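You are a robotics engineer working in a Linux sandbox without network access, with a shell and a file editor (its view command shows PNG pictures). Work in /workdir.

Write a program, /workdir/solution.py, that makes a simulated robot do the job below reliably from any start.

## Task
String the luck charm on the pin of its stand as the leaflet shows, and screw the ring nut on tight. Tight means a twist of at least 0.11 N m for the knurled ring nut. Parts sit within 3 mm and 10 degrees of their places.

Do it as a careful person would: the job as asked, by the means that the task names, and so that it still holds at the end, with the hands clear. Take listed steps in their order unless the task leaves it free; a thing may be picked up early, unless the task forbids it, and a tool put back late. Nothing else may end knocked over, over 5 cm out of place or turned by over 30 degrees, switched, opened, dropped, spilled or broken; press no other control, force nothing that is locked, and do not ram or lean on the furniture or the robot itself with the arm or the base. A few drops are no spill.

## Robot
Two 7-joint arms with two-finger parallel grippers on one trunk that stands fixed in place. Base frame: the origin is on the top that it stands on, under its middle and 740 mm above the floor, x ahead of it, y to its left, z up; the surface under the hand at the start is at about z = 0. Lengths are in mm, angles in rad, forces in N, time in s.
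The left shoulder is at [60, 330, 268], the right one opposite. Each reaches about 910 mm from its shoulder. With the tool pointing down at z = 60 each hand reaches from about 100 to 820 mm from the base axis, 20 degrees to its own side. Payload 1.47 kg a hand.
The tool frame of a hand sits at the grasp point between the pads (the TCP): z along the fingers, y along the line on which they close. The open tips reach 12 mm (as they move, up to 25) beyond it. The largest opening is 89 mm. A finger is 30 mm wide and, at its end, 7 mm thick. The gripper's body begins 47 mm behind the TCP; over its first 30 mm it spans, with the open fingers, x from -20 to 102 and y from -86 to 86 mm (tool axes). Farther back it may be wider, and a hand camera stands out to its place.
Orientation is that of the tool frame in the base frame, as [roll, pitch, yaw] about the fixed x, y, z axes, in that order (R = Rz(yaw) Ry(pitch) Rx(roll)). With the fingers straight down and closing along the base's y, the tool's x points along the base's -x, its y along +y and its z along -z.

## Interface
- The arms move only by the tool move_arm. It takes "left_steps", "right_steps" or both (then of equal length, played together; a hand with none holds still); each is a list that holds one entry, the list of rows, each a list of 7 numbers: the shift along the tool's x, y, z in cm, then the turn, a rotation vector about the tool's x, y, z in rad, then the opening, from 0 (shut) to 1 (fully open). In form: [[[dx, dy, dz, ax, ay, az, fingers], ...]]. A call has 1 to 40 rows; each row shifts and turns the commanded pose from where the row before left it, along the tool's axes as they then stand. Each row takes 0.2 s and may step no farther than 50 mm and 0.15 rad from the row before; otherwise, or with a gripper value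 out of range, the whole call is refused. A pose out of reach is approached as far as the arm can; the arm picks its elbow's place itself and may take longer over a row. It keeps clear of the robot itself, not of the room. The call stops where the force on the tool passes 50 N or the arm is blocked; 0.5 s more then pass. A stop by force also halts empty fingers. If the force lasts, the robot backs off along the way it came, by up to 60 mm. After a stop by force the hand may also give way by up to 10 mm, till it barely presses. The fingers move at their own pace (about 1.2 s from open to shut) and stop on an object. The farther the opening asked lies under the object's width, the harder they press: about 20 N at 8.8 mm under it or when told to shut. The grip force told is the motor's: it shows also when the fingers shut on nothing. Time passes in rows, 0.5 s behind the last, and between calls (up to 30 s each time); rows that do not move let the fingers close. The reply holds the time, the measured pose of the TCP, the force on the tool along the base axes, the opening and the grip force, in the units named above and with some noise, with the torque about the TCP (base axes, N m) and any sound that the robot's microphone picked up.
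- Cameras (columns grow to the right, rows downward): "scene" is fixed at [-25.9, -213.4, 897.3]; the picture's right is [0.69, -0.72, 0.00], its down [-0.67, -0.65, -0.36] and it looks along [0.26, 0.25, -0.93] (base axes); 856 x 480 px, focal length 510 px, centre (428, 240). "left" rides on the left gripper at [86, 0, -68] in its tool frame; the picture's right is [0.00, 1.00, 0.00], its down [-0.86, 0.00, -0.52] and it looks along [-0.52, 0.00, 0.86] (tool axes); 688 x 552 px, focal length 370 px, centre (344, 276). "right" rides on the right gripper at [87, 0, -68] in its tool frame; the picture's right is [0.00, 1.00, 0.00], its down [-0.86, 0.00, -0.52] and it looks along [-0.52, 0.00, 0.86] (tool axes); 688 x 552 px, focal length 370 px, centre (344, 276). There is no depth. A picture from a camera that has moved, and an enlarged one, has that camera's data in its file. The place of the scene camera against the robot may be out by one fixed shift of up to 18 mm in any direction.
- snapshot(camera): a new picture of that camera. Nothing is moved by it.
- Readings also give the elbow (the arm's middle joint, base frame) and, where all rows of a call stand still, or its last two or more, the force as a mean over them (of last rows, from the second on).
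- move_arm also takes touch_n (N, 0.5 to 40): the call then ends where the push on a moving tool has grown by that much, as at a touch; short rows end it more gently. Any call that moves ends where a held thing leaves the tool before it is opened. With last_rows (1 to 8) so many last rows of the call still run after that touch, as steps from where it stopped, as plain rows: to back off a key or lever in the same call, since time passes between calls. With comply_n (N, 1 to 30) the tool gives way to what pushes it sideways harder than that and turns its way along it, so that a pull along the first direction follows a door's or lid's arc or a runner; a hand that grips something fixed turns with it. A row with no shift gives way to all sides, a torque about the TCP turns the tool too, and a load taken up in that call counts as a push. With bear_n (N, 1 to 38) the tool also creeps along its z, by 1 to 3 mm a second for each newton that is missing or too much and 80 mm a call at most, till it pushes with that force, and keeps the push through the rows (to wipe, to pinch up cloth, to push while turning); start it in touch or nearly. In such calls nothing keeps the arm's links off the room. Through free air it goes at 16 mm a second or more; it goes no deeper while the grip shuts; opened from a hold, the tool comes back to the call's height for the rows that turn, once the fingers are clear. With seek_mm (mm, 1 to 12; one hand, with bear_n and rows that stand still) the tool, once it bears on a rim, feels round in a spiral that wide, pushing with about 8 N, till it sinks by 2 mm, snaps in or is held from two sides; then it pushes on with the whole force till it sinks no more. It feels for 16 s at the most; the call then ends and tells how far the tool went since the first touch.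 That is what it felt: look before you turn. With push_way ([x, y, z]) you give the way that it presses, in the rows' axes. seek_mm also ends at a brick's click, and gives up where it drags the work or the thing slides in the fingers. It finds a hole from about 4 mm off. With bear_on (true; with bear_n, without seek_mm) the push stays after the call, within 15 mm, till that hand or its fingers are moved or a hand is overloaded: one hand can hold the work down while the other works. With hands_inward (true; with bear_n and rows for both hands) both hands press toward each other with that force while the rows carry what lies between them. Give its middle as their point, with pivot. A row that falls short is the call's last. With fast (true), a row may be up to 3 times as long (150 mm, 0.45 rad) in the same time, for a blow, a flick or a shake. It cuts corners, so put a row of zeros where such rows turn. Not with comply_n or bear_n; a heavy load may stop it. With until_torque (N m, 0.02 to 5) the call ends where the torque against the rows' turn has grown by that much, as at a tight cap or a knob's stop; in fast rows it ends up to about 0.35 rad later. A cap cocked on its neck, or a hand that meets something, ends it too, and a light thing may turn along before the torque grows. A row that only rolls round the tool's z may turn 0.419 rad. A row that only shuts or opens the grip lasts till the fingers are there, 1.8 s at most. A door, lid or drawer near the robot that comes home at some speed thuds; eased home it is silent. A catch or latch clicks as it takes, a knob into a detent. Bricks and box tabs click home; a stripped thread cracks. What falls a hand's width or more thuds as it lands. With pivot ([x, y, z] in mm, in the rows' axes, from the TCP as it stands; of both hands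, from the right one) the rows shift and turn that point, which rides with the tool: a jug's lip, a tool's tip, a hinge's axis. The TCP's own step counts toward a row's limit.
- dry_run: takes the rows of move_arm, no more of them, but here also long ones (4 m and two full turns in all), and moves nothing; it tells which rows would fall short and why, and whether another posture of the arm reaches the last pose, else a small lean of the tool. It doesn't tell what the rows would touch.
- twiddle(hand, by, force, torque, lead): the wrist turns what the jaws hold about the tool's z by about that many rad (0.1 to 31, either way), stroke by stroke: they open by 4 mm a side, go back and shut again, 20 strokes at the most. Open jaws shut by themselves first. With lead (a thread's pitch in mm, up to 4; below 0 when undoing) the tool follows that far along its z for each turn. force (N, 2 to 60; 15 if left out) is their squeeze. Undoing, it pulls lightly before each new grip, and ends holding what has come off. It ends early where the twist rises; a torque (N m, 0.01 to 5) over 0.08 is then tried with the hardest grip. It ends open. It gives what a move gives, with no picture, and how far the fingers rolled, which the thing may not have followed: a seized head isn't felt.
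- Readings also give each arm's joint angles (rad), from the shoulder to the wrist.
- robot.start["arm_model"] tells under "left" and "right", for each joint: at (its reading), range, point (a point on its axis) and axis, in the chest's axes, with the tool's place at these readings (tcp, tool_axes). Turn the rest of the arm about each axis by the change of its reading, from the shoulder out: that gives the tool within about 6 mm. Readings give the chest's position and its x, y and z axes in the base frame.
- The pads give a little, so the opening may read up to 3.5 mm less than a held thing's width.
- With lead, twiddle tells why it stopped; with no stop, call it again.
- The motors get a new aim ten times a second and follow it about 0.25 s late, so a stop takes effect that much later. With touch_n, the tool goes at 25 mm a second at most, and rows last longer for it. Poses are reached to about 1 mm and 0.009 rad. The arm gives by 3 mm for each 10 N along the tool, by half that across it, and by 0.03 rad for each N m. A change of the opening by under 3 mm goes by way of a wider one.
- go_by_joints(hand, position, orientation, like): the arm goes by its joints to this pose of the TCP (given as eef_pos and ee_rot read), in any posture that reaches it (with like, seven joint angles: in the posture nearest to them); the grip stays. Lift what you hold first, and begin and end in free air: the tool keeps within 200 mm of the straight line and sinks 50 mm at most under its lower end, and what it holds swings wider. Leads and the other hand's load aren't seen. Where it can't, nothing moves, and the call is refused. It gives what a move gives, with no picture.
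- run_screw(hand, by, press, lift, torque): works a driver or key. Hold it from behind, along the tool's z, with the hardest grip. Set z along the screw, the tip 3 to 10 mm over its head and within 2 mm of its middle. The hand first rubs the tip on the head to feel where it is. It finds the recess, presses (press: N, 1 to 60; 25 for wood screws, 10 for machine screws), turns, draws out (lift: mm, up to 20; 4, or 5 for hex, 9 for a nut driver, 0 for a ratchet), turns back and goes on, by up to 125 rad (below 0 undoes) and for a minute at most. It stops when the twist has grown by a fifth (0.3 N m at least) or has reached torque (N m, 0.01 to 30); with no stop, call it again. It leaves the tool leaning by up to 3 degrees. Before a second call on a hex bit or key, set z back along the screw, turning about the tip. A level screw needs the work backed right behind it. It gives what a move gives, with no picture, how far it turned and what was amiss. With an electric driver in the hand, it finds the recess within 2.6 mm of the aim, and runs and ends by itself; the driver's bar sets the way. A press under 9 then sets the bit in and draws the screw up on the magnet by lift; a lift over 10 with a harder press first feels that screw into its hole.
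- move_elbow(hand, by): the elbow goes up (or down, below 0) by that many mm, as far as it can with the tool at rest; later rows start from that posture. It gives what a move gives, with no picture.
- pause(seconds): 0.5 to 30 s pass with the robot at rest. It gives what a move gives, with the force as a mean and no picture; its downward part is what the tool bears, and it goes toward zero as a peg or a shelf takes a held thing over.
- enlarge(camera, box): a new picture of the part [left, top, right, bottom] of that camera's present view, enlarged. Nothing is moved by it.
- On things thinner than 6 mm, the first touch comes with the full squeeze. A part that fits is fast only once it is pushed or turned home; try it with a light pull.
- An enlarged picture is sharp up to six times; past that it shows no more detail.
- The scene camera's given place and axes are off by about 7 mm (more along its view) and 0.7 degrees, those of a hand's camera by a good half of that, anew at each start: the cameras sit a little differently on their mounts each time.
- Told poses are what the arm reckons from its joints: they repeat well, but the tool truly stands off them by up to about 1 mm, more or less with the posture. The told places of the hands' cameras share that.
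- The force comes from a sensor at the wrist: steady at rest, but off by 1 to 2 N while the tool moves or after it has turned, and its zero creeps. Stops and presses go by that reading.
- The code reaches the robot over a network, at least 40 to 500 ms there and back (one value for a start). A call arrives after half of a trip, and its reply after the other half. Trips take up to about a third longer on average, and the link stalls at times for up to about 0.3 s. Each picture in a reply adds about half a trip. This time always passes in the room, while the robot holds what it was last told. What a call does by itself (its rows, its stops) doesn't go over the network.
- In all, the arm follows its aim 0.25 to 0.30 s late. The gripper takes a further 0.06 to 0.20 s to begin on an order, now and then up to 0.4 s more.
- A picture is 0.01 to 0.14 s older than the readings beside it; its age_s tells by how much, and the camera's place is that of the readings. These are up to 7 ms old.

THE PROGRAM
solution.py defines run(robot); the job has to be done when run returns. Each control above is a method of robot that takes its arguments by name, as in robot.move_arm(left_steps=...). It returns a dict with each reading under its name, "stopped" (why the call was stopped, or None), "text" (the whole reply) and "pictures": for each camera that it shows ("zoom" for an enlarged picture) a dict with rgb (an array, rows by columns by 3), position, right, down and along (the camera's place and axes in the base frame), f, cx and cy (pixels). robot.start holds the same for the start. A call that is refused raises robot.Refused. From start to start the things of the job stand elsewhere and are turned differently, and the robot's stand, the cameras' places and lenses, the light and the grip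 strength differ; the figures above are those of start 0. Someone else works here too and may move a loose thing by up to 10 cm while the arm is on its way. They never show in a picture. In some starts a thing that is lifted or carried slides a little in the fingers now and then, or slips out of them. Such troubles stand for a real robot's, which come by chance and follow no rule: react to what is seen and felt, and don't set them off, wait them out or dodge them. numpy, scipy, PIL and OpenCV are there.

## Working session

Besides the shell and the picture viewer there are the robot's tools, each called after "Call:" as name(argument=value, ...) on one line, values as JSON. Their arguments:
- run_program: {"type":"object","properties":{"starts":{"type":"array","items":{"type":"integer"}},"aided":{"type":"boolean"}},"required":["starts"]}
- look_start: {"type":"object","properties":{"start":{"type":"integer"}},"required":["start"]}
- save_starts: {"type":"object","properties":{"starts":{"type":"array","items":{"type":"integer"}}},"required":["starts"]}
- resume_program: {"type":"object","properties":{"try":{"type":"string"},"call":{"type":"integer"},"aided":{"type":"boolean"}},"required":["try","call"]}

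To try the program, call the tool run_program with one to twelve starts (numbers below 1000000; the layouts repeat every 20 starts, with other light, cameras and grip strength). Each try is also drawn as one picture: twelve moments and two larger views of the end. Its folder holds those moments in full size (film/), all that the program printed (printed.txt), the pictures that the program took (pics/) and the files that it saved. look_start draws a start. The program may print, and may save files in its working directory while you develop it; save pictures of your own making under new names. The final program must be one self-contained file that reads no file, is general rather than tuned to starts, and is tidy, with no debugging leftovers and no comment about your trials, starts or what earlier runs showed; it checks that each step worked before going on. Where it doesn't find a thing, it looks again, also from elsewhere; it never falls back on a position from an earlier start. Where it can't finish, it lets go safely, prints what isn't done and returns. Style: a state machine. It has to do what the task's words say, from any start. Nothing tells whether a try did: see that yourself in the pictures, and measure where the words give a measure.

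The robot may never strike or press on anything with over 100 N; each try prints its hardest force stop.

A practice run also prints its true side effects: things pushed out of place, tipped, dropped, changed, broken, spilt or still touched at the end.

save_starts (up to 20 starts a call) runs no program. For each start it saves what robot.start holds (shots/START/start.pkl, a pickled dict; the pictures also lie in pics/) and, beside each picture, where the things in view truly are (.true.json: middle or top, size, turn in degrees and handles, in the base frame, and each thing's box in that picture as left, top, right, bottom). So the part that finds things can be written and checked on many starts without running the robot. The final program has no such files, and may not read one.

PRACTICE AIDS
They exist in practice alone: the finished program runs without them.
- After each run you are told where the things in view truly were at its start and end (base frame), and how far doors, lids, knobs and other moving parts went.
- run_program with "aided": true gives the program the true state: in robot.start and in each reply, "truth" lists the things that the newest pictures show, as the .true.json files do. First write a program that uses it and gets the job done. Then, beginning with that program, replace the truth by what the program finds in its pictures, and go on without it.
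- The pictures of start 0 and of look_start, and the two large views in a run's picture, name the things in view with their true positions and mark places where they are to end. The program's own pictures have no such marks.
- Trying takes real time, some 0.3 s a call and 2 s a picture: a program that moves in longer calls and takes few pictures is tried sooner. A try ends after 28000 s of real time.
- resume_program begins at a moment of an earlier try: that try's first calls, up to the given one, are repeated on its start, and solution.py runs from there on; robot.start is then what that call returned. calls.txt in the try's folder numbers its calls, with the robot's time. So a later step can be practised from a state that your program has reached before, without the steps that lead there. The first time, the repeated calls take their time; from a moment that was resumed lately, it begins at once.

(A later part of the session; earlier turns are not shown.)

```bash
cd /workdir && cat src/c_shape.py src/d_scene.py
```

```text
# ----------------------------------------------------------------------------------- parts, shapes

def circle(radius, z=0.0, count=48):
    angles = np.linspace(0.0, 2 * np.pi, count, endpoint=False)
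    return np.column_stack([radius * np.cos(angles), radius * np.sin(angles), np.full(count, z)])


def lathe(*profile):
    """A convex turned solid about z, as a cloud of points; the profile holds (radius, z)."""
    return np.concatenate([circle(radius, z) for radius, z in profile])


def hoop(radius, wire, z):
    """An upright ring, as short convex pieces."""
    section = circle(wire, count=10) + [radius, 0.0, 0.0]
    cuts = [section @ turn([0.0, angle, 0.0]).T + z * UP for angle in np.linspace(0.0, 2 * np.pi, 15)]
    return [np.concatenate(ends) for ends in zip(cuts, cuts[1:])]


@dataclass(eq=False)
class Shape:
    """A kind of thing, with its hole along z and its origin where the fingers take it."""
    name: str
    paint: str
    width: float
    foot: float                 # from the origin down to the lower face
    top: float                  # from the origin up to the highest point
    solids: list
    bore: tuple = None          # radius and z of the hole's dark rim

    def outline(self, pose, view, spacing=1.0):
        """Points of the shape that lie on its outline in the view, and the outward picture normals."""
        solids = [pose.apply(solid) for solid in self.solids]
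        step = spacing * view.scale(pose.place)
        points, normals = [], []
        for solid in solids:
            pixels = view.project(solid)
            order = cv2.convexHull(pixels.astype(np.float32), returnPoints=False)[:, 0]
            sides = np.roll(pixels[order], -1, 0) - pixels[order]
            lengths = np.linalg.norm(sides, axis=1)
            ends = np.concatenate([[0.0], np.cumsum(lengths)])
            at = np.arange(step / 2, ends[-1], step)
            i = np.searchsorted(ends, at) - 1
            share = ((at - ends[i]) / lengths[i])[:, None]
            points.append((1 - share) * solid[order[i]] + share * solid[np.roll(order, -1)[i]])
            normals.append(sides[i, ::-1] * [1, -1] / lengths[i, None])
        points, normals = np.concatenate(points), np.concatenate(normals)
        if len(solids) > 1:
            outside = sample(view.cover(solids), view.project(points) + 2.0 * normals) == 0
            return points[outside], normals[outside]
        return points, normals

    def bore_rim(self, pose, view):
        """The same for the rim of the hole, if an end of it faces the camera."""
        facing = unit(view.pose.place - pose.place) @ pose.axis
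        if self.bore is None or abs(facing) < 0.5:
            return None
        points = pose.apply(circle(self.bore[0], np.sign(facing) * self.bore[1], 24))
        pixels = view.project(points)
        normals = unit((np.roll(pixels, -1, 0) - np.roll(pixels, 1, 0))[:, ::-1] * [1, -1])
        return points, normals * np.sign(((pixels - pixels.mean(0)) * normals).sum(1))[:, None]


def bead(name, paint, width, height, end_width):
    """A bead whose side is half an ellipse."""
    angles = np.linspace(-np.pi / 2, np.pi / 2, 15)
    side = zip((end_width + (width - end_width) * np.cos(angles)) / 2, height * np.sin(angles) / 2)
    return Shape(name, paint, width, height / 2, height / 2, [lathe(*side)], bore=(2.55, height / 2 - 0.5))


ROSEWOOD = bead("rosewood bead", "rosewood", 24.0, 18.0, 14.6)
LACQUER = bead("lacquer bead", "lacquer", 25.6, 26.0, 14.5)
PORCELAIN = bead("porcelain bead", "porcelain", 22.0, 17.0, 13.3)
JADE = Shape("jade disc", "jade", 38.5, 4.5, 4.5, [lathe((19.15, -3.5), (19.15, 3.5))])
COIN = Shape("brass coin", "brass", 36.0, 1.1, 1.1, [lathe((18.0, -1.05), (18.0, 1.05))])
NUT = Shape("ring nut", "brass", 21.0, 8.0, 28.0,
            [lathe((9.3, -8.0), (10.3, -7.05), (10.3, 3.95), (9.2, 4.9), (2.3, 10.7)), *hoop(8.6, 1.57, 17.3)])
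AMBER = bead("amber bead", "brass", 24.0, 20.0, 14.0)
ONYX = bead("onyx bead", "onyx", 22.0, 17.0, 13.3)
PIN_TIP = Shape("pin", "brass", 4.0, 9.0, 0.0, [lathe((1.0, 0.0), (2.02, -1.1), (2.02, -9.0))])

LEAFLET_ORDER = (ROSEWOOD, COIN, JADE, LACQUER, JADE, COIN, PORCELAIN, NUT)


# ------------------------------------------------------------------- fitting a shape to pictures

def find_edges(view, inside, points, normals, reach):
    """Seeks a sharp edge across an expected outline, preferring that of the area which the image `inside` marks.

    Returns for each point the normal of the plane through the camera and that edge, and whether an
    edge was found within `reach` mm.
    """
    scale = view.scale(points.mean(0))
    band = max(2, round(0.6 * scale))
    span = max(2, round(reach * scale))
    offsets = np.arange(-span - band, span + band + 1)
    pixels, tangents = view.project(points), normals[:, ::-1] * [1, -1]
    grid = pixels[:, None] + offsets[:, None] * normals[:, None]
    tones = np.mean([sample(view.tone, grid + along * tangents[:, None], np.nan) for along in (-2, 0, 2)], axis=0)
    sharpness = np.nan_to_num(np.linalg.norm(np.gradient(tones, axis=1), axis=2))
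    total = np.cumsum(sample(inside, grid), axis=1)
    contrast = (2 * total[:, band:-band] - total[:, :-2 * band] - total[:, 2 * band:]) / band
    merit = np.sqrt(sharpness[:, band:-band]) * (1.0 + contrast) * (1.0 - 0.4 * (offsets[band:-band] / span) ** 2)
    rows, best = np.arange(len(points)), np.argmax(merit, axis=1)
    near = best[:, None] + band + np.arange(-2, 3)
    weight = sharpness[rows[:, None], near] ** 2 + 1e-9
    pixels = pixels + normals * ((weight * offsets[near]).sum(1) / weight.sum(1))[:, None]
    planes = unit(np.cross(view.local_rays(pixels), view.local_rays(pixels + tangents)))
    return planes @ view.pose.axes.T, sharpness[rows, best + band] > 2.5 * np.median(sharpness, axis=1) + 0.02


def fit(shape, guess, view, leeway, frame=np.eye(3)):
    """The pose near the guess at which the shape's outline lies on the edges in the view.

    `leeway` tells how far off the guess may be: three shifts and three turns along the axes of
    `frame`.  Returns the pose and the share of the outline that has been found.
    """
    pose, share = guess, 0.0
    prior = np.kron(np.eye(2), frame.T) / np.array(leeway)[:, None]
    for reach in np.minimum([2.0, 1.4, 0.9, 0.6, 0.4], shape.width / 10):
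        rows, misses, found = [], [], []
        for inside, mark in ((view.likeness(shape.paint), shape.outline(pose, view, min(0.8, shape.width / 12))),
                             (view.darkness, shape.bore_rim(pose, view))):
            if mark is not None:
                planes, seen = find_edges(view, inside, *mark, reach)
                rows.append(np.hstack([planes, np.cross(mark[0] - pose.place, planes)]))
                misses.append(((view.pose.place - mark[0]) * planes).sum(1))
                found.append(seen)
        rows, misses, found = np.concatenate(rows), np.concatenate(misses), np.concatenate(found)
        off = np.concatenate([pose.place - guess.place, turn_vector(pose.axes @ guess.axes.T)])
        change = np.zeros(6)
        for tolerance in reach * np.array([1.0, 0.5, 0.3, 0.25, 0.25]):
            weight = found / np.hypot(1.0, (misses - rows @ change) / tolerance) / 0.35
            change = np.linalg.lstsq(np.vstack([rows * weight[:, None], prior]),
                                     np.concatenate([misses * weight, -prior @ off]), rcond=None)[0]
        pose = Pose(pose.place + change[:3], turn(change[3:]) @ pose.axes)
        share = np.mean(found & (abs(misses - rows @ change) < 0.2))
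    return pose, share


def search(shape, guess, view, radius):
    """Slides the shape across the view to where its outline has its colour inside and another outside.
    Returns the pose and that contrast (1 at best)."""
    scale, step = view.scale(guess.place), min(0.7, shape.width / 13)
    points, normals = shape.outline(guess, view, shape.width / 14)
    steps = np.arange(-radius, radius + 0.1, step) * scale
    shifts = np.stack(np.meshgrid(steps, steps), -1).reshape(-1, 1, 2)
    inner, outer = (view.project(points) + shifts + side * 1.1 * step * scale * normals for side in (-1, 1))
    jump = np.linalg.norm(sample(view.tone, inner) - sample(view.tone, outer, np.nan), axis=2)
    like = view.likeness(shape.paint)
    contrast = np.nan_to_num(sample(like, inner) * (jump + 1.0 - sample(like, outer)) / (jump + 1.5)).mean(1)
    best = np.argmax(contrast)
    place = view.on_plane(view.project(guess.place) + shifts[best, 0], guess.place, view.pose.axis)
    return Pose(place, guess.axes), contrast[best]


def resting_attitudes(shape, tilt):
    """Orientations in which the shape may rest with its hole that far from upright."""
    spins = np.linspace(0.0, np.pi, 6 if shape is NUT else 1, endpoint=False)
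    headings = np.linspace(0.0, 2 * np.pi, 1 + round(15 * np.sin(tilt)), endpoint=False)
    return [turn(heading * UP) @ turn([0.0, tilt, 0.0]) @ turn(spin * UP) for heading, spin in product(headings, spins)]


def best_fit(shape, guesses, view, radius, leeway, frame=np.eye(3)):
    """Seeks the shape about each of the guesses, and fits the likeliest.  Returns the best pose and
    how sure it is, from 0 to 1."""
    found = sorted((search(shape, guess, view, radius) for guess in guesses), key=lambda hit: -hit[1])
    fits = [fit(shape, pose, view, leeway, frame) for pose, _ in found[:3]]
    return max(((pose, np.sqrt(share * search(shape, pose, view, 0.0)[1])) for pose, share in fits), key=lambda hit: hit[1])


# ------------------------------------------------------------------------------ the table in plan

CELL = 2.0
PLAN = np.stack(np.meshgrid(np.arange(-40.0, 760.0, CELL), np.arange(-680.0, 680.0, CELL), 0.0,
                            indexing="ij"), -1)[:, :, 0]
IN_REACH = (PLAN[..., 0] > 40.0) & (PLAN[..., 0] < 700.0) & (abs(PLAN[..., 1]) < 520.0)

BOARD_SIZE = (140.0, 200.0, 8.0)
STAND_SIZE = (132.0, 132.0, 20.0)
LEAFLET_SIZE = (193.0, 420.0, 265.0)
LEAFLET_FACE = np.array([-0.89, 0.0, 0.456])    # the normal of the page, which leans back
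PEG_Z = 18.0                                    # where a disc lies on its peg
COLLAR_Z = 118.0                                # where the first part lies on the pin
PIN_Z = 212.0


@dataclass
class Block:
    """An upright box on the table, with its front cut to a slope if `face` is given."""
    pose: Pose
    size: tuple
    face: np.ndarray = None

    def level_gap(self, points):
        return (abs(self.pose.inverse().apply(points)[..., :2]) - np.divide(self.size[:2], 2)).max(-1)

    def gap(self, points):
        gap = np.maximum(self.level_gap(points), points[..., 2] - self.size[2])
        if self.face is not None:
            gap = np.maximum(gap, (self.pose.inverse().apply(points) + [self.size[0] / 2, 0, 0]) @ self.face)
        return gap


@dataclass
class Column:
    """An upright cylinder on the table; `top` is the middle of its upper face."""
    top: np.ndarray
    radius: float

    def gap(self, points):
        x, y, z = np.moveaxis(points - self.top, -1, 0)
        return np.maximum(np.hypot(x, y) - self.radius, z)


@dataclass(eq=False)
class Part:
    """A loose thing on the table."""
    shape: Shape
    pose: Pose

    def gap(self, points):
        return Column(self.pose.place + self.shape.top * UP, self.shape.width / 2).gap(points)


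def ring_mean(plan, inner, outer):
    """For each cell, the mean of the plan between these distances from it."""
    along = np.arange(-np.ceil(outer / CELL), np.ceil(outer / CELL) + 1) * CELL
    distance = np.hypot(*np.meshgrid(along, along))
    ring = (inner <= distance) & (distance <= outer)
    return cv2.filter2D(plan, -1, ring / ring.sum())


def find_block(plan, size, degrees, what):
    """The pose of the rectangle of that size which stands out most in the plan, at one of these turns."""
    inner = np.round(np.array(size[1::-1]) / CELL / 2 - 0.5).astype(int) * 2 + 1
    outer = inner + 8
    side = max(plan.shape)
    layers = np.dstack([plan, IN_REACH.astype(np.float32)])
    best = (0.4, None)
    for degree in degrees:
        to_plan = cv2.getRotationMatrix2D((side / 2, side / 2), float(degree), 1.0)
        to_plan[:, 2] += (np.array(plan.shape[::-1]) - side) / 2
        turned, in_reach = cv2.split(cv2.warpAffine(layers, to_plan, (side, side), borderMode=cv2.BORDER_REPLICATE,
                                                    flags=cv2.INTER_LINEAR | cv2.WARP_INVERSE_MAP))
        core, whole = (cv2.boxFilter(turned, -1, box.tolist(), normalize=False) for box in (inner, outer))
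        contrast = core / inner.prod() - (whole - core) / (outer.prod() - inner.prod())
        _, score, _, spot = cv2.minMaxLoc(in_reach * contrast)
        if score > best[0]:
            column, row = to_plan @ [*spot, 1.0]
            best = (score, Pose(PLAN[0, 0] + CELL * np.array([row, column, 0.0]), turn(np.radians(degree) * UP)))
    if best[1] is None:
        raise Trouble(f"the {what} is not to be seen")
    DEBUG(what, best[0], best[1].place, np.degrees(turn_vector(best[1].axes)[2]))
    return best[1]


class Scene:
    """Where things stand on the table, as the survey pictures show it."""

    def __init__(self, views, shapes):
        self.views = views
        ground = ramp(self.plan("mat", 0.0), 0.08, 0.2)
        covered = 1.0 - ground
        dark = covered * self.plan("slate", STAND_SIZE[2])
        self.stand = Block(find_block(dark, STAND_SIZE, range(-45, 45, 2), "stand"), STAND_SIZE)
        covered[self.stand.level_gap(PLAN) < 2.0] = 0.0
        self.platforms = [self.stand]
        for _ in range(2):
            board = Block(find_block(covered, BOARD_SIZE, np.arange(-90, 90, 1.5), "board"), BOARD_SIZE)
            covered[board.level_gap(PLAN) < 2.0] = 0.0
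            self.platforms.append(board)
        self.leaflet = Block(find_block(covered, LEAFLET_SIZE, range(-30, 31), "leaflet"), LEAFLET_SIZE, LEAFLET_FACE)
        for platform in self.platforms:
            ground[platform.level_gap(PLAN) < 0.0] = 1.0
        self.parts = self.find_parts(shapes, ring_mean(ground, 0.0, 30.0) > 0.45)

    def plan(self, paint, z):
        """For each cell at that height: how much it looks like the material, in the mean of the views."""
        total, count = np.zeros((2, *PLAN.shape[:2]), np.float32)
        for view in self.views:
            like = view.sample(np.where(view.fingers, np.nan, view.likeness(paint)), PLAN + z * UP, np.nan)
            x, y, down = np.moveaxis(view.pose.place - PLAN, -1, 0)
            seen = np.isfinite(like) & (np.hypot(x, y) < 1.5 * down)
            total[seen] += like[seen]
            count += seen
        return total / np.maximum(count, 1.0)

    def find_parts(self, shapes, on_table):
        """The best round patch of colour for each of the shapes, the large ones first."""
        plans, parts = {}, []
        for shape in sorted(shapes, key=lambda shape: -shape.width):
            if shape.paint not in plans:
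                plans[shape.paint] = self.plan(shape.paint, 15.0)
            plan, radius = plans[shape.paint], shape.width / 2
            score = on_table * (ring_mean(plan, 3.0, radius - 2.0) - ring_mean(plan, radius + 5.0, radius + 11.0))
            best = np.unravel_index(np.argmax(score), score.shape)
            DEBUG(shape.name, score[best], PLAN[best])
            if score[best] > (0.65 if shape is COIN else 0.3):
                parts.append(Part(shape, Pose(PLAN[best], np.eye(3))))
                plan[np.linalg.norm(PLAN - PLAN[best], axis=-1) < radius + 3.0] = 0.0
        alike = sorted((part for part in parts if part.shape in (NUT, AMBER)), key=self.brightness)
        for part, shape in zip(alike, (NUT, AMBER) if NUT in shapes else (AMBER,)):
            part.shape = shape
        for part in parts:
            floor = self.floor(part.pose.place)
            on_peg = part.shape in (COIN, JADE) and floor == BOARD_SIZE[2]
            part.pose = part.pose.shifted(((PEG_Z if on_peg else floor) + part.shape.foot) * UP)
        return parts

    def brightness(self, part):
        """How light the darker spots of a yellow part are: amber glows, while brass mirrors the room."""
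        points = np.concatenate([circle(radius, 15.0) for radius in (5.0, 7.0)]) + part.pose.place
        values = [view.sample(view.hsv, points)[view.sample(view.likeness("brass"), points) > 0.5, 2] / view.mat_value
                  for view in self.views]
        DEBUG("brightness", part.pose.place, np.percentile(np.concatenate(values), [10, 25, 50, 90]))
        return np.percentile(np.concatenate(values), 25)

    def floor(self, place):
        """The height of what a thing at that place rests on."""
        return max([0.0] + [platform.size[2] for platform in self.platforms if platform.level_gap(place) < 4.0])

    def obstacles(self, without=None):
        """Everything that a hand has to keep clear of, except the table and the arms."""
        pin = self.stand.pose.place
        wall = Block(self.leaflet.pose @ Pose(np.array([310.0, 0.0, 0.0]), np.eye(3)), (400.0, 3000.0, 1000.0))
        return [self.leaflet, wall, *self.platforms, *(part for part in self.parts if part is not without),
                Column(at_height(pin, COLLAR_Z + 3.0), 55.0), Column(at_height(pin, PIN_Z), 20.0),
                Column(110.0 * UP, 72.0), Column(900.0 * UP, 40.0)]
```

```bash
cd /workdir && cat src/e_arm.py src/f_grasp.py lg.py mont.py
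```

```text
# ------------------------------------------------------------------------------------------- arms

FULL_OPENING = 88.7
FINGER_END = 25.0       # how far the nearly shut tips reach beyond the TCP
TRAVEL_Z = 305.0        # clear of pin and leaflet, with the wrist below the shelf on the wall


def above(pose):
    return Pose(at_height(pose.place, TRAVEL_Z), pose.axes)


class Linkage:
    """The kinematics of one arm, from the robot's own model of it."""

    def __init__(self, start, name):
        model = start["arm_model"][name]
        chest = Pose(np.array(start["chest position"], float), np.transpose(start["chest axes"]))
        self.rest = np.array(model["at"])
        self.limits = np.transpose(model["range"]) + np.outer([1, -1], [0.2, 0.2, 0.2, 0.04, 0.2, 0.2, 0.2])
        self.points = chest.apply(model["point"])
        self.axes = unit(np.array(model["axis"]) @ chest.axes.T)
        self.tool = chest @ Pose(np.array(model["tcp"]), np.transpose(model["tool_axes"]))
        self.shoulder = self.points[0]
        self.side = np.sign(self.shoulder[1])

    def bearing(self, place):
        return np.arctan2(place[1] - self.shoulder[1], place[0] - self.shoulder[0])

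    def forward(self, joints):
        """The pose of the tool and the places of the joints."""
        motion, places = Pose(np.zeros(3), np.eye(3)), []
        for point, rotation in zip(self.points, turn(self.axes * (joints - self.rest)[:, None])):
            places.append(motion.apply(point))
            motion = motion @ Pose(point - rotation @ point, rotation)
        return motion @ self.tool, np.array(places)

    def solve(self, goal, tuck=0.1):
        """Joint angles for that pose with the elbow up, or None if it is out of reach.
        `tuck` weighs against an elbow that stands out to the side, where a wall may be."""
        def misses(joints):
            tool, places = self.forward(joints)
            outward = self.side * (places[2:4, 1] - self.shoulder[1])
            return np.concatenate([tool.place - goal.place, 300.0 * turn_vector(tool.axes @ goal.axes.T),
                                   tuck * np.maximum(outward - 35.0, 0.0), [3.0 * joints[2]]])

        bearing = self.bearing(goal.place)
        roll = self.side * (yaw_of(goal.axes) - bearing) % (2 * np.pi)
        seed = [-self.side * bearing, -0.2, 0.0, 2.2, 0.0, 1.0, roll - np.pi]
        found = least_squares(misses, seed, ftol=1e-3, x_scale=0.1, max_nfev=80)
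        within = np.all((self.limits[0] < found.x) & (found.x < self.limits[1]))
        return found.x if within and np.linalg.norm(found.fun[:6]) < 2.0 else None


class Arm:
    """One arm with its gripper and camera."""

    def __init__(self, robot, name):
        self.robot, self.name = robot, name
        self.linkage = Linkage(robot.start, name)
        self.side = self.linkage.side
        self.read(robot.start)
        self.opening = FULL_OPENING
        self.camera = Camera()
        self.lens = self._view(robot.start["pictures"][name])

    def read(self, reply):
        def reading(key):
            return np.array(reply[f"{self.name}_{key}"], float)

        self.tool = Pose(reading("eef_pos"), Rotation.from_euler("xyz", reading("ee_rot")).as_matrix())
        self.width = float(reading("width"))
        self.force = reading("ft_force")
        self.torque = reading("wrist_torque")
        self.joints = reading("joint angles")
        return reply["stopped"]

    def pose_at(self, place, roll, pitch=0.0):
        """A pose with the last joint `roll` away from its stop: 0 to 2 pi."""
        return Pose(np.array(place, float), tool_axes(self.linkage.bearing(place) + self.side * roll, pitch))

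    # Pictures

    def look(self):
        return self._view(self.robot.snapshot(camera=self.name)["pictures"][self.name])

    def look_closely(self, points, margin):
        """An enlarged picture that shows the points with so many mm around them."""
        points = (self.lens.tool @ self.tool.inverse()).apply(np.atleast_2d(points))
        pixels = self.lens.project(points)
        size = np.array(self.lens.rgb.shape[1::-1], float)
        wanted = np.ptp(pixels, axis=0) + 2 * margin * self.lens.scale(points.mean(0))
        half = size * np.clip(max(wanted / size), 1 / 6, 1.0) / 2
        middle = np.clip((pixels.min(0) + pixels.max(0)) / 2, half, size - half)
        box = [int(round(edge)) for edge in (*(middle - half), *(middle + half))]
        return self._view(self.robot.enlarge(camera=self.name, box=box)["pictures"]["zoom"])

    def _view(self, picture):
        return View(picture, self.camera, self.tool, self.width)

    # Motion

    def rows(self, goal, step):
        """Rows for move_arm that go straight to the goal, so many mm at a time."""
        shift, spin = goal.place - self.tool.place, turn_vector(self.tool.axes.T @ goal.axes)
        count = max(1, int(np.ceil(max(np.linalg.norm(shift) / step, np.linalg.norm(spin) / 0.1))))
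        rows = [[*(shift @ self.tool.axes @ turn(spin * i / count) / count / 10), *(spin / count),
                 self.opening / FULL_OPENING] for i in range(count)]
        return np.array(rows).tolist()

    def still(self, count=1):
        return [[0.0] * 6 + [self.opening / FULL_OPENING]] * count

    def play(self, rows, **options):
        """Runs the rows; returns why they were stopped, or None."""
        for first in range(0, len(rows), 40):
            steps = {f"{self.name}_steps": [rows[first:first + 40]]}
            stopped = self.read(self.robot.move_arm(**steps, **options))
            if stopped:
                return stopped
        return None

    def move(self, goal, step=25.0, **options):
        """Goes straight through free air, and checks that it has arrived."""
        self.check_arrival(goal, self.play(self.rows(goal, step) + self.still(), **options))

    def check_arrival(self, goal, stopped):
        if stopped:
            raise Trouble(f"the {self.name} arm was {stopped}")
        miss = self.tool.inverse() @ goal
        if np.linalg.norm(miss.place) > 8.0 or np.linalg.norm(turn_vector(miss.axes)) > 0.06:
            raise Trouble(f"the {self.name} arm fell short of its aim")

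    def feel(self, goal, newtons, step):
        """Goes gently toward the goal; tells whether it has been stopped on the way."""
        return self.play(self.rows(goal, step), touch_n=newtons) is not None

    def can_go(self, goal):
        """Asks the robot whether the arm can go straight there without meeting the robot itself."""
        reply = self.robot.dry_run(**{f"{self.name}_steps": [self.rows(goal, 25.0)]})
        return "every row is in reach" in reply["text"]

    def grip(self, opening):
        self.opening = float(np.clip(opening, 0.0, FULL_OPENING))
        self.play(self.still())

    def rise(self):
        if abs(self.tool.place[2] - TRAVEL_Z) > 10.0:
            self.move(above(self.tool))

    def travel(self, goal):
        """Goes at travelling height to the pose above the goal; in two legs where one would arch too much."""
        self.rise()
        joints = self.linkage.solve(above(goal))
        if joints is None:
            raise Trouble(f"the {self.name} arm cannot reach {goal.place.round()}")
        middle = (self.joints + joints) / 2
        halfway = self.linkage.forward(middle)[0]
        if abs(halfway.place[2] - TRAVEL_Z) > 20.0:
            self._go_by_joints(above(halfway), middle)
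        self._go_by_joints(above(goal), joints)

    def _go_by_joints(self, goal, joints):
        reply = self.robot.go_by_joints(hand=self.name, position=goal.place.tolist(), like=joints.tolist(),
                                        orientation=Rotation.from_matrix(goal.axes).as_euler("xyz").tolist())
        self.check_arrival(goal, self.read(reply))


# --------------------------------------------------------------------------------- grasp planning

SLACK = 11.0        # how much wider than a part the fingers open
SQUEEZE = 10.0      # how much narrower than a part they are told to shut


def lattice(*spans):
    axes = [np.linspace(low, high, int(abs(high - low) / 10.0) + 2) for low, high in spans]
    return np.stack(np.meshgrid(*axes), -1).reshape(-1, 3)


def hand_points(opening):
    """Points that fill the hand, in the tool frame, and the room that each should have around it."""
    inner = opening / 2
    finger = np.concatenate([lattice((-15, 15), (inner, inner + 7), (5, FINGER_END)),
                             lattice((-15, 15), (inner, inner + 15), (-18, 0)),
                             lattice((-18, 18), (inner, inner + 40), (-47, -25))])
    points = np.concatenate([finger, finger * [1, -1, 1],
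                             lattice((-25, 25), (-inner - 42, inner + 42), (-47, -65)),     # body
                             lattice((-38, 38), (-52, 52), (-70, -75)),
                             lattice((-58, -35), (-28, 28), (-78, -120)),                   # cable box
                             lattice((72, 112), (-20, 20), (-54, -100)),                    # camera
                             lattice((35, 95), (-15, 15), (-98, -125))])                    # its strut
    return points, np.interp(points[:, 2], [-70.0, FINGER_END], [16.0, 5.0])


def roominess(tool, hand, obstacles):
    """How much of the room that it should have the hand gets at its tightest spot; 0 or less if it hits."""
    points = tool.apply(hand[0])
    gaps = np.min([obstacle.gap(points) for obstacle in obstacles], axis=0)
    return min(1.0, (np.minimum(gaps, points[:, 2] + 4.0) / hand[1]).min())


@dataclass
class Grasp:
    """A way to take a part: the tool's orientation, and how far along the tool's x the part sits."""
    arm: Arm
    axes: np.ndarray
    offset: float
    cost: float = 0.0

    def held_at(self, part, floor):
        """Where the part sits in the tool frame: as far in as the floor lets the tips' lower corner go."""
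        rise, _, drop = self.axes[2]
        spare = part.pose.place[2] - floor - 1.8 - (15.0 * abs(rise) + self.offset * rise)
        return np.array([self.offset, 0.0, FINGER_END - np.clip(spare / -drop, 0.0, min(9.0, part.shape.foot + 5.0))])

    def tool(self, part, floor):
        return Pose(part.pose.place - self.axes @ self.held_at(part, floor), self.axes)

    def resembles(self, other):
        return self.arm is other.arm and np.linalg.norm(turn_vector(self.axes.T @ other.axes)) < 0.2


def plan_grasp(part, scene, arms, failed):
    """The best grasp that has room and is in reach, unlike those that have failed."""
    floor = scene.floor(part.pose.place)
    hand = hand_points(part.shape.width + SLACK)
    obstacles = scene.obstacles(without=part)
    for arm in arms:
        obstacles += [Column(at_height(arm.linkage.shoulder, z), radius) for z, radius in ((15.0, 64.0), (340.0, 50.0))]
    obstacles = [obstacle for obstacle in obstacles if obstacle.gap(part.pose.place) < 200.0
                 and not (isinstance(obstacle, Block) and obstacle.size[2] <= floor)]
    grasps = []
    for yaw, pitch, offset in product(np.radians(np.arange(0, 360, 7.5)), np.arange(-8, 9) / 10, (-8, -4, 0, 4, 8)):
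        grasp = Grasp(None, tool_axes(yaw, pitch), offset)
        hole = grasp.axes.T @ part.pose.axis
        lean = np.arccos(np.clip(-hole[2] if part.shape is NUT else abs(hole[2]), -1.0, 1.0))
        if abs(hole[1]) > 0.35 or lean > 0.9:
            continue
        room = roominess(grasp.tool(part, floor), hand, obstacles)
        shallow = max(0.0, grasp.held_at(part, floor)[2] - 19.0)
        cost = 3.0 * (1 - room) ** 2 + abs(pitch) + lean + lean ** 2 + 3.0 * abs(hole[1]) + 0.02 * abs(offset) + 0.2 * shallow
        for arm in arms if room > 0.0 else ():
            across = max(0.0, 30.0 - arm.side * part.pose.place[1])
            roll = arm.side * (yaw - arm.linkage.bearing(part.pose.place)) % (2 * np.pi)
            grasps.append(Grasp(arm, grasp.axes, offset, cost + (across / 150.0) ** 2 + 0.02 * abs(roll - 2.0)))
    for grasp in sorted(grasps, key=lambda grasp: grasp.cost)[:1500]:
        tool, linkage = grasp.tool(part, floor), grasp.arm.linkage
        if (not any(grasp.resembles(other) for other in failed)
                and linkage.solve(tool, tuck=0.0) is not None and linkage.solve(above(tool)) is not None):
            return grasp
    raise Trouble(f"no hand can get at the {part.shape.name}")

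import pickle,cv2,glob,numpy as np
np.set_printoptions(precision=2,suppress=True,linewidth=200)
def load(run):
    f=open(glob.glob(f'runs/{run}/log.pkl')[0],'rb'); L=[]
    while True:
        try: L.append(pickle.load(f))
        except Exception: return L
def pic(p): return dict(p,rgb=cv2.imdecode(p['rgb'],1))
class FakeRobot:
    def __init__(s,L): s.start=dict(L[0][2],pictures={k:pic(p) for k,p in L[0][2]['pictures'].items()})
def views(run,lib,cal=True):
    L=load(run); rb=FakeRobot(L); A={h:lib.Arm(rb,h) for h in('left','right')}; V=[]
    for i,(n,k,r,t) in enumerate(L):
        if 'left_width' in r:
            for a in A.values(): a.read(r)
        if n in('snapshot','enlarge') and k['camera']!='scene':
            v=A[k['camera']]._view(pic(list(r['pictures'].values())[0])); v.tag=t; v.kind=n; v.hand=k['camera']; v.n=i; v.truth=r.get('truth'); V.append(v)
    if cal:
        for h,a in A.items():
            S=[v for v in V if v.hand==h and v.kind=='snapshot'][:6]
            if len(S)>3: a.camera.learn_colours(S); a.camera.learn_mount(S)
    return L,A,V
def draw(v,shape,pose,crop=True):
    im=np.clip(v.rgb*v.camera.balance,0,255).astype(np.uint8)[...,::-1].copy()
    P=[shape.outline(pose,v,0.6)[0]]; b=shape.bore_rim(pose,v)
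    if b: P.append(b[0])
    q=v.project(np.concatenate(P))
    k=1
    if crop:
        c=(q.min(0)+q.max(0))/2; h=max(np.ptp(q,axis=0))*0.62+4; k=276/h
        im=cv2.warpAffine(im,np.array([[k,0,344-k*c[0]],[0,k,276-k*c[1]]]),(688,552),flags=cv2.INTER_CUBIC); q=(q-c)*k+[344,276]
    for u in q: cv2.circle(im,tuple((u*16).round().astype(int).tolist()),28,(255,0,255),-1,cv2.LINE_AA,4)
    return im
def episodes(V):
    """views grouped per fetched part"""
    E=[]; last=None
    for v in V:
        if v.tag.startswith('SURVEY'): continue
        st,n=v.tag.split(' ',1)
        if st=='APPROACH' and last!='APPROACH': E.append(dict(name=n))
        E[-1].setdefault(st,[]).append(v); last=st
    return E
def bgr(v,g=1): return np.clip(v.rgb*v.camera.balance*g,0,255).astype(np.uint8)[...,::-1].copy()
import sys,numpy as np,cv2
def mont(files,out,cols=3,w=560):
    ims=[]
    for f in files:
        im=cv2.imread(f) if isinstance(f,str) else f
        h=int(w*552/688); s=min(w/im.shape[1],h/im.shape[0])
        r=cv2.resize(im,None,fx=s,fy=s,interpolation=cv2.INTER_AREA if s<1 else cv2.INTER_CUBIC)
        c=np.zeros((h,w,3),np.uint8); c[:r.shape[0],:r.shape[1]]=r[:h,:w]
        if isinstance(f,str): cv2.putText(c,f.split('/')[-1],(4,14),0,0.45,(0,255,255),1)
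        ims.append(c)
    while len(ims)%cols: ims.append(ims[0]*0)
    cv2.imwrite(out,np.vstack([np.hstack(ims[i:i+cols]) for i in range(0,len(ims),cols)]))
if __name__=='__main__': mont(sys.argv[3:],'v/m.png',int(sys.argv[1]),int(sys.argv[2]))
```

```bash
cd /workdir && for s in 12 15; do echo == $s; grep -E "^CAP|^depth|^PIN|STATE THREAD|TROUBLE" runs/009_start$s/out.txt | cut -c1-100; done
```

```text
== 12
PIN [295.5  -56.46 213.01] 0.11
STATE THREAD rosewood bead
CAP 0 in [-0.26  0.21  6.5 ] [ 0.08 -0.67  0.  ]
CAP 0.8 in [0.49 0.29 6.47] [0.17 0.11 0.  ]
CAP -0.8 in [-0.63  0.03  6.45] [-0.36  0.    0.1 ]
CAP 1.6 in [0.94 0.04 5.88] [-2.37 -0.95 -1.1 ]
CAP -1.6 stop [-0.89  0.12  2.52] [0.31 0.44 0.1 ]
CAP press [-1.86 -0.04  1.52] [ 2.22  0.26 -1.6 ]
depth 6.66
PIN [297.2  -56.1  212.31] 0.08
STATE THREAD brass coin
CAP 0 in [0.16 0.1  6.65] [-0.31  0.19  0.3 ]
CAP 0.8 in [ 0.68 -0.35  7.14] [-0.1 -0.1 -0.3]
CAP -0.8 in [-0.31  0.18  6.86] [-0.28 -0.51  0.2 ]
CAP 1.6 stop [ 2.09  0.06 -0.3 ] [-0.41  0.39 -1.  ]
CAP press [ 2.19  0.16 -0.3 ] [-0.21  0.29 -2.8 ]
CAP -1.6 in [-1.2   0.04  6.49] [ 0.22 -0.49  0.2 ]
depth 7.21
PIN [296.84 -55.44 213.12] 0.11
STATE THREAD jade disc
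CAP 0 stop [0.01 0.46 2.28] [-0.38 -0.84  0.1 ]
CAP press [0.01 0.46 2.28] [-0.43 -0.97 -2.3 ]
CAP 0.8 in [-0.17  0.52  6.06] [-0.25  0.77 -0.1 ]
CAP -0.8 in [-0.29  0.07  6.28] [-0.19 -0.31  0.2 ]
CAP 1.6 stop [2.21 0.88 0.87] [ 0.12 -0.5  -0.5 ]
CAP press [1.71 0.76 0.97] [-0.11 -0.71 -2.6 ]
CAP -1.6 in [-1.66  0.05  6.69] [-0.31  0.19 -0.1 ]
depth 5.98
PIN [295.79 -56.36 212.9 ] 0.09
STATE THREAD lacquer bead
CAP 0 in [-0.28 -0.27  6.45] [ 0.08 -0.42  0.  ]
CAP 0.8 in [0.78 0.26 6.44] [-0.19 -0.11 -0.2 ]
CAP -0.8 in [-0.31  0.04  6.05] [ 0.22 -0.39 -0.1 ]
CAP 1.6 stop [2.09 0.49 1.22] [-0.28  0.31 -0.2 ]
CAP press [2.04 0.4  1.42] [-0.36  0.36 -2.4 ]
CAP -1.6 in [-1.01  0.28  6.3 ] [ 0.55 -0.25  0.2 ]
depth 7.37
PIN [296.89 -55.62 212.88] 0.08
STATE THREAD jade disc
CAP 0 in [-0.41 -0.12  6.13] [-0.48  0.55  0.7 ]
CAP 0.8 in [0.12 0.5  6.29] [-0.42 -0.53 -0.4 ]
CAP -0.8 in [-0.23 -0.49  6.23] [-0.01 -0.22 -0.2 ]
CAP 1.6 in [2.4  0.2  0.92] [-0.59 -0.39 -1.1 ]
CAP -1.6 in [-1.6  -0.47  6.38] [-0.08  0.18  0.4 ]
depth 5.92
PIN [297.   -55.89 212.6 ] 0.03
STATE THREAD brass coin
CAP 0 in [ 0.11 -0.07  6.35] [-0.45 -0.21 -0.3 ]
CAP 0.8 in [0.69 0.15 6.68] [0.31 0.04 0.3 ]
CAP -0.8 in [-1.14 -0.06  6.3 ] [ 0.08 -0.4  -0.2 ]
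CAP 1.6 in [ 1.9  -0.48  0.21] [-0.18  0.14 -0.6 ]
CAP -1.6 in [-0.99  0.18  4.29] [-0.19 -0.53  0.2 ]
depth 5.96
PIN [294.93 -56.36 213.17] 0.13
STATE THREAD porcelain bead
CAP 0 in [ 0.43 -0.33  7.17] [ 0.34 -0.2   0.2 ]
CAP 0.8 in [ 0.65 -0.74  6.18] [0. 0. 0.]
CAP -0.8 in [-0.61 -0.35  6.35] [0.14 0.04 0.2 ]
CAP 1.6 in [0.57 0.05 4.99] [-0.17  0.1   0.3 ]
CAP -1.6 in [-1.2  -0.33  0.02] [0.05 0.09 0.3 ]
depth 6.01
PIN [296.53 -55.34 213.18] 0.06
STATE THREAD ring nut
depth -3.09
== 15
PIN [293.21 -64.3  210.94] 0.19
STATE THREAD rosewood bead
CAP 0 in [-0.42  0.17  6.58] [-0.2  -0.25  0.  ]
CAP 0.8 in [ 1.2  -0.04  7.17] [ 0.21 -0.34  0.5 ]
CAP -0.8 in [-0.36  0.08  7.4 ] [0.09 0.41 0.1 ]
CAP 1.6 stop [ 1.65 -0.69  1.7 ] [-0.58  0.35 -0.4 ]
CAP press [ 1.51 -0.66  1.8 ] [-0.48  0.76 -2.4 ]
CAP -1.6 stop [-1.24 -0.2   1.7 ] [ 1.86 -1.07 -0.9 ]
CAP press [-1.4   0.05  1.6 ] [ 2.72 -1.11 -2.5 ]
depth 1.63
depth 6.04
PIN [292.97 -62.69 212.69] 0.0
STATE THREAD brass coin
CAP 0 in [ 0.11 -0.21  6.48] [ 0.09 -0.03  0.  ]
CAP 0.8 stop [ 0.51 -0.24  1.69] [-0.2  -0.56 -1.  ]
CAP press [ 0.61 -0.27  1.69] [-1.94 -0.68 -2.3 ]
CAP -0.8 in [-0.56  0.62  6.61] [-0.13 -0.06  0.  ]
CAP 1.6 stop [1.39 0.27 0.2 ] [ 0.   0.  -1.2]
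CAP press [1.33 0.4  0.3 ] [ 0.06 -0.13 -3.  ]
CAP -1.6 in [-1.66  0.02  6.76] [-0.03  0.22 -0.2 ]
depth 7.08
PIN [292.73 -62.63 212.74] 0.06
STATE THREAD jade disc
CAP 0 stop [-0.21  0.21  3.1 ] [ 0.26 -0.32  0.4 ]
CAP press [-0.39  0.13  4.  ] [ 0.17 -0.14  0.4 ]
CAP 0.8 stop [0.03 0.53 1.96] [-0.77 -0.24 -0.8 ]
CAP press [0.29 0.43 1.76] [-2.29  0.94 -2.3 ]
CAP -0.8 in [-1.11 -0.13  6.02] [-0.09 -0.04 -0.3 ]
CAP 1.6 stop [1.83 0.76 1.34] [-0.15 -0.4  -0.5 ]
CAP press [2.44 0.38 1.34] [-0.41  0.91 -2.5 ]
CAP -1.6 in [-1.88  0.52  6.85] [ 0.04 -0.09 -0.1 ]
depth 3.2
depth 1.06
depth 6.82
PIN [292.55 -64.16 211.23] 0.05
STATE THREAD lacquer bead
CAP 0 in [ 0.19 -0.89  6.32] [-0.26 -0.25  0.  ]
CAP 0.8 in [ 1.31 -0.61  5.8 ] [-0.18 -0.13  0.2 ]
CAP -0.8 in [ 0.24 -0.21  6.54] [0.23 0.44 0.3 ]
CAP 1.6 stop [ 0.94 -0.61  2.75] [-0.16  0.38  0.2 ]
CAP press [ 0.96 -0.71  3.45] [-0.03  0.2  -0.3 ]
CAP -1.6 stop [-0.91 -0.31  2.24] [-0.35  0.25 -0.2 ]
CAP press [-1.19  0.15  3.04] [ 0.79 -0.48 -0.2 ]
depth 7.09
PIN [292.78 -62.89 212.89] 0.02
STATE THREAD jade disc
CAP 0 in [-0.85 -0.18  5.22] [-0.22  0.01  0.2 ]
CAP 0.8 in [-0.45 -0.34  3.56] [-0.17  0.36 -0.1 ]
CAP -0.8 in [-0.78  0.18  5.58] [-0.46 -0.21 -0.2 ]
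CAP 1.6 in [ 0.1  -0.26  3.93] [-0.26  0.32 -0.1 ]
CAP -1.6 in [-1.78 -0.23  6.09] [ 0.31 -0.19 -0.1 ]
depth 5.77
PIN [292.92 -62.75 212.7 ] 0.02
STATE THREAD brass coin
CAP 0 in [ 0.03 -0.04  3.49] [-0.21  0.06  0.1 ]
CAP 0.8 in [ 2.09 -0.33  0.59] [ 0.23 -0.49 -0.7 ]
CAP -0.8 in [-0.26 -0.42  3.66] [-0.15  0.14  0.  ]
CAP 1.6 in [1.27 0.07 0.85] [-0.33 -0.51 -0.8 ]
CAP -1.6 in [-1.44 -0.07  6.4 ] [ 0.21 -0.06  0.  ]
depth 5.82
PIN [293.67 -64.06 210.65] 0.12
STATE THREAD porcelain bead
CAP 0 in [ 0.08 -0.58  6.43] [ 0.   0.  -0.2]
CAP 0.8 in [0.57 0.29 6.15] [ 0.36 -0.01  0.4 ]
CAP -0.8 in [-0.12  0.13  3.35] [-0.31 -0.27  0.  ]
CAP 1.6 in [1.45 0.02 6.81] [-0.22  0.03  0.  ]
CAP -1.6 in [-1.61 -1.06 -0.65] [ 0.06  0.44 -0.4 ]
depth 6.27
PIN [292.41 -62.64 212.58] 0.1
STATE THREAD ring nut
depth -2.57
```

```bash
cd /workdir && for s in 12 15; do echo == $s; sed -n '/STATE PICK ring nut/,$p' runs/009_start$s/out.txt | cut -c1-420; done
```

```text
== 12
STATE PICK ring nut
   #537 804s move_arm r 3  [399.3, -415.9, 76.3] F [0.2, 0.0, 0.1] T -0.01 w 32.4 0.1 [-0.2 -0.1 -0.1  2.7 -0.   0.6 -1.4] 
   #538 enlarge {'camera': 'right'} 
   #539 806s move_arm r 5  [315.3, -379.9, 77.2] F [0.0, -0.1, -0.2] T 0.0 w 32.4 0.0 [-0.2 -0.4 -0.   3.  -0.   0.6 -1.3] 
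   #540 enlarge {'camera': 'right'} 
   #541 808s move_arm r 3  [357.2, -397.9, 77.0] F [0.0, -0.1, -0.1] T 0.0 w 32.4 0.1 [-0.2 -0.3 -0.1  2.8 -0.   0.6 -1.4] 
   #542 809s move_arm r 2  [357.4, -398.0, 69.7] F [0.0, 0.2, -0.2] T 0.0 w 32.4 0.1 [-0.2 -0.2 -0.1  2.8 -0.   0.6 -1.4] 
   #543 811s move_arm r 3 {'touch_n': 6.0} [357.9, -398.1, 32.5] F [-0.1, -0.6, 0.1] T 0.01 w 32.4 0.0 [-0.2 -0.1 -0.1  2.8 -0.   0.4 -1.4] 
   #544 813s move_arm r 5 {'touch_n': 4.0} [357.9, -398.1, 26.9] F [0.0, 0.1, 0.1] T 0.0 w 32.4 0.0 [-0.2 -0.1 -0.1  2.8 -0.   0.4 -1.4] 
   #545 enlarge {'camera': 'right'} 
   #546 814s move_arm r 1  [357.9, -398.1, 27.1] F [-0.1, 0.4, 0.3] T 0.0 w 22.0 24.8 [-0.2 -0.1 -0.1  2.8 -0.   0.4 -1.4] 
expected [-0.05 -0.26 19.1 ] [-0.  0. -1.]
   #547 816s move_arm r 6  [357.3, -398.1, 47.5] F [-0.1, 0.4, -0.9] T -0.01 w 22.0 25.0 [-0.2 -0.2 -0.1  2.8 -0.   0.5 -1.4] 
   #548 819s move_arm r 12  [356.5, -398.4, 304.4] F [-0.2, 0.4, -0.8] T 0.0 w 22.0 24.7 [-0.2 -0.6 -0.   2.4 -0.   1.4 -1.4] 
   #549 enlarge {'camera': 'right'} 
held [ 3.89  0.84 15.02] [ 0.  0. -1.] 0.84
STATE CARRY ring nut
   #550 821s go_by_joints r 0  [331.0, -18.7, 305.4] F [0.1, 0.6, -0.8] T -0.01 w 22.0 25.0 [ 0.6 -0.2  0.2  2.1  0.1  1.3 -1.6] 
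   #551 822s move_arm r 3  [331.0, -22.8, 256.7] F [-0.3, 0.5, -0.6] T -0.01 w 22.0 25.4 [ 0.6 -0.2  0.2  2.2  0.1  1.2 -1.6] 
   #552 enlarge {'camera': 'right'} 
pin [296.52 -55.39 213.04] 0.93
   #553 824s move_arm r 5  [263.7, -94.2, 256.4] F [-0.3, 0.3, -0.2] T -0.01 w 22.0 25.7 [ 0.6 -0.6  0.2  2.5  0.1  1.2 -1.7] 
   #554 enlarge {'camera': 'right'} 
pin [296.66 -55.39 213.1 ] 0.95
PIN [296.53 -55.34 213.18] 0.06
STATE THREAD ring nut
   #555 826s move_arm r 4  [298.5, -58.5, 258.9] F [-0.2, 0.0, -0.5] T 0.0 w 22.0 25.2 [ 0.6 -0.4  0.2  2.3  0.1  1.2 -1.6] 
   #556 827s move_arm r 2  [299.6, -59.0, 261.1] F [-0.7, 0.3, -0.7] T -0.01 w 22.0 25.5 [ 0.6 -0.4  0.2  2.3  0.1  1.2 -1.6] 
   #557 enlarge {'camera': 'right'} 
held [ 4.09  0.51 14.96] [ 0.01  0.   -1.  ] 0.81
   #558 828s move_arm r 4  [298.6, -58.7, 245.5] F [-0.3, 0.4, -0.5] T 0.0 w 22.0 25.3 [ 0.6 -0.4  0.2  2.4  0.1  1.2 -1.6] 
miss [-0.65 -0.13  0.39] [1.35 1.03 0.67]
   #559 829s move_arm r 2  [298.7, -58.6, 241.9] F [-0.6, 0.5, -0.7] T -0.01 w 22.0 25.3 [ 0.6 -0.4  0.2  2.4  0.1  1.1 -1.6] 
miss [-0.55 -0.03 -0.21] [-0.65  1.03  0.67]
   #560 830s move_arm r 2  [299.7, -58.8, 239.9] F [-0.4, 0.3, -0.7] T -0.01 w 22.0 25.2 [ 0.6 -0.4  0.2  2.4  0.1  1.1 -1.6] 
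miss [ 0.45 -0.23  0.29] [-0.65  1.03  0.67]
   #561 enlarge {'camera': 'right'} 
   #562 832s move_arm r 17 {'touch_n': 5.0} [299.9, -58.6, 239.2] F [0.0, 0.1, 0.6] T 0.0 w 22.0 25.0 [ 0.6 -0.4  0.2  2.4  0.1  1.1 -1.6] ["stopped in row 6 (right hand): the force on the tool changed by as much as was asked; the commanded pose now lies on the row's line, as far along as the tool got"]
depth -3.09
   #563 enlarge {'camera': 'right'} 
STATE TIGHTEN ring nut
   #564 854s twiddle r 0 {'by': 25.0, 'force': 15.0, 'torque': 0.16, 'lead': 0.7} [299.2, -58.7, 236.8] F [0.1, -0.5, 0.6] T -0.01 w 0.0 20.8 [ 0.3 -0.4  0.5  2.4  0.2  1.1  0.2] ['heard: thud, thud', 'fingers rolled: 5.061', 'strokes: 2', 'stopped: the grip shut on nothing']
   #565 enlarge {'camera': 'right'} 
STATE WITHDRAW ring nut
   #566 857s move_arm r 1  [298.6, -58.8, 236.5] F [0.4, -0.1, 0.0] T 0.0 w 60.1 0.1 [ 0.3 -0.4  0.5  2.4  0.2  1.1  0.2] 
   #567 858s move_arm r 4  [299.0, -58.5, 305.3] F [0.5, -0.3, -0.1] T 0.0 w 60.1 0.1 [ 0.3 -0.4  0.4  2.2  0.2  1.3  0.2] 
real time 1148 cpu 33
== 15
STATE PICK ring nut
   #564 872s move_arm r 3  [216.3, -475.4, 77.6] F [0.1, 0.1, 0.0] T 0.01 w 31.7 0.1 [-0.6 -0.6 -0.1  3.  -0.2  0.8 -0.3] 
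   #565 enlarge {'camera': 'right'} 
   #566 874s move_arm r 5  [240.1, -388.5, 77.1] F [0.0, -0.3, -0.1] T -0.01 w 31.7 0.2 [-0.3 -0.7  0.   3.1  0.   0.9 -0.1] 
   #567 enlarge {'camera': 'right'} 
   #568 876s move_arm r 3  [227.8, -432.0, 76.9] F [-0.1, -0.1, -0.2] T 0.0 w 31.7 0.1 [-0.5 -0.7 -0.1  3.1 -0.1  0.8 -0.2] 
   #569 877s move_arm r 2  [227.6, -433.3, 70.6] F [-0.1, 0.0, 0.0] T 0.0 w 31.7 0.0 [-0.5 -0.7 -0.1  3.1 -0.1  0.8 -0.2] 
   #570 879s move_arm r 3 {'touch_n': 6.0} [227.4, -432.4, 34.2] F [0.0, -0.2, 0.1] T 0.0 w 31.7 0.0 [-0.5 -0.5 -0.1  3.1 -0.1  0.6 -0.2] 
   #571 881s move_arm r 6 {'touch_n': 4.0} [227.3, -432.3, 28.0] F [-0.1, 0.0, 0.1] T 0.0 w 31.7 0.1 [-0.5 -0.4 -0.1  3.1 -0.1  0.5 -0.2] 
   #572 enlarge {'camera': 'right'} 
   #573 883s move_arm r 1  [227.5, -432.4, 28.1] F [-0.1, -0.2, 0.4] T -0.01 w 22.1 20.3 [-0.5 -0.4 -0.1  3.1 -0.1  0.5 -0.2] 
expected [-0.15  0.28 20.22] [-0.1   0.   -0.99]
   #574 885s move_arm r 6  [227.3, -432.6, 48.5] F [-0.1, 0.2, -0.8] T 0.0 w 22.1 21.3 [-0.5 -0.6 -0.1  3.1 -0.1  0.7 -0.2] 
   #575 888s move_arm r 12  [227.3, -431.9, 304.6] F [-0.1, 0.2, -1.0] T 0.0 w 22.1 20.6 [-0.5 -0.9 -0.   2.5 -0.   1.6 -0.2] 
   #576 enlarge {'camera': 'right'} 
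held [ 3.47 -0.23 16.88] [-0.11  0.   -0.99] 0.78
STATE CARRY ring nut
   #577 891s go_by_joints r 0  [339.6, -82.2, 304.9] F [0.0, 0.0, -0.9] T -0.01 w 22.1 20.8 [ 0.5 -0.3  0.2  2.1  0.   1.4 -0.5] 
   #578 893s move_arm r 3  [338.9, -79.9, 259.2] F [0.0, -0.1, -0.7] T -0.02 w 22.1 20.5 [ 0.5 -0.3  0.3  2.2  0.   1.3 -0.5] 
   #579 enlarge {'camera': 'right'} 
pin [292.55 -62.58 212.87] 0.95
   #580 895s move_arm r 5  [246.4, -45.8, 259.3] F [0.0, 0.1, -0.7] T -0.01 w 22.1 21.2 [ 0.6 -0.4  0.4  2.3  0.1  1.3 -0.3] 
   #581 enlarge {'camera': 'right'} 
pin [292.41 -62.35 212.74] 0.97
PIN [292.41 -62.64 212.58] 0.1
STATE THREAD ring nut
   #582 896s move_arm r 3  [292.2, -64.1, 260.1] F [-0.3, 0.2, -0.8] T 0.0 w 22.1 20.8 [ 0.5 -0.3  0.3  2.3  0.1  1.3 -0.4] 
   #583 898s move_arm r 2  [292.2, -63.2, 262.8] F [-0.1, 0.1, -0.7] T 0.0 w 22.1 21.2 [ 0.5 -0.3  0.3  2.3  0.1  1.3 -0.4] 
   #584 enlarge {'camera': 'right'} 
held [ 3.42 -0.39 16.68] [-0.1  -0.   -0.99] 0.75
   #585 899s move_arm r 4  [291.8, -64.9, 246.3] F [0.1, 0.2, -0.4] T 0.0 w 22.1 20.8 [ 0.5 -0.3  0.3  2.3  0.1  1.3 -0.4] 
miss [-0.39 -0.56 -0.23] [-5.16  0.47  1.7 ]
   #586 900s move_arm r 2  [292.3, -64.0, 243.6] F [-0.2, 0.0, -0.4] T -0.01 w 22.1 21.0 [ 0.5 -0.3  0.3  2.3  0.1  1.3 -0.4] 
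miss [0.11 0.34 0.07] [ 2.81 -1.53 -0.29]
   #587 902s move_arm r 2  [292.2, -65.1, 241.3] F [0.0, 0.2, -0.6] T 0.0 w 22.1 21.1 [ 0.5 -0.3  0.3  2.3  0.1  1.3 -0.4] 
miss [ 0.01 -0.76  0.27] [ 2.81 -1.53 -0.29]
   #588 enlarge {'camera': 'right'} 
   #589 904s move_arm r 17 {'touch_n': 5.0} [292.1, -64.8, 240.1] F [-0.4, -0.6, 0.4] T 0.0 w 22.1 20.8 [ 0.5 -0.3  0.3  2.3  0.1  1.2 -0.4] ["stopped in row 6 (right hand): the force on the tool changed by as much as was asked; the commanded pose now lies on the row's line, as far along as the tool got"]
depth -2.57
   #590 enlarge {'camera': 'right'} 
STATE TIGHTEN ring nut
   #591 925s twiddle r 0 {'by': 25.0, 'force': 15.0, 'torque': 0.16, 'lead': 0.7} [293.1, -64.9, 237.8] F [-0.1, -0.1, 0.1] T 0.0 w 0.0 17.4 [ 0.4 -0.4  0.5  2.3  0.1  1.2  0.2] ['heard: thud', 'fingers rolled: 3.84', 'strokes: 2', 'stopped: the grip shut on nothing']
   #592 enlarge {'camera': 'right'} 
STATE WITHDRAW ring nut
   #593 927s move_arm r 1  [293.1, -64.8, 237.8] F [0.2, 0.1, 0.2] T -0.01 w 60.5 0.0 [ 0.4 -0.4  0.5  2.3  0.1  1.2  0.2] 
   #594 928s move_arm r 4  [293.5, -64.6, 305.1] F [-0.1, -0.1, 0.0] T -0.01 w 60.5 0.0 [ 0.3 -0.4  0.4  2.1  0.1  1.4  0.2] 
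real time 1276 cpu 37
```

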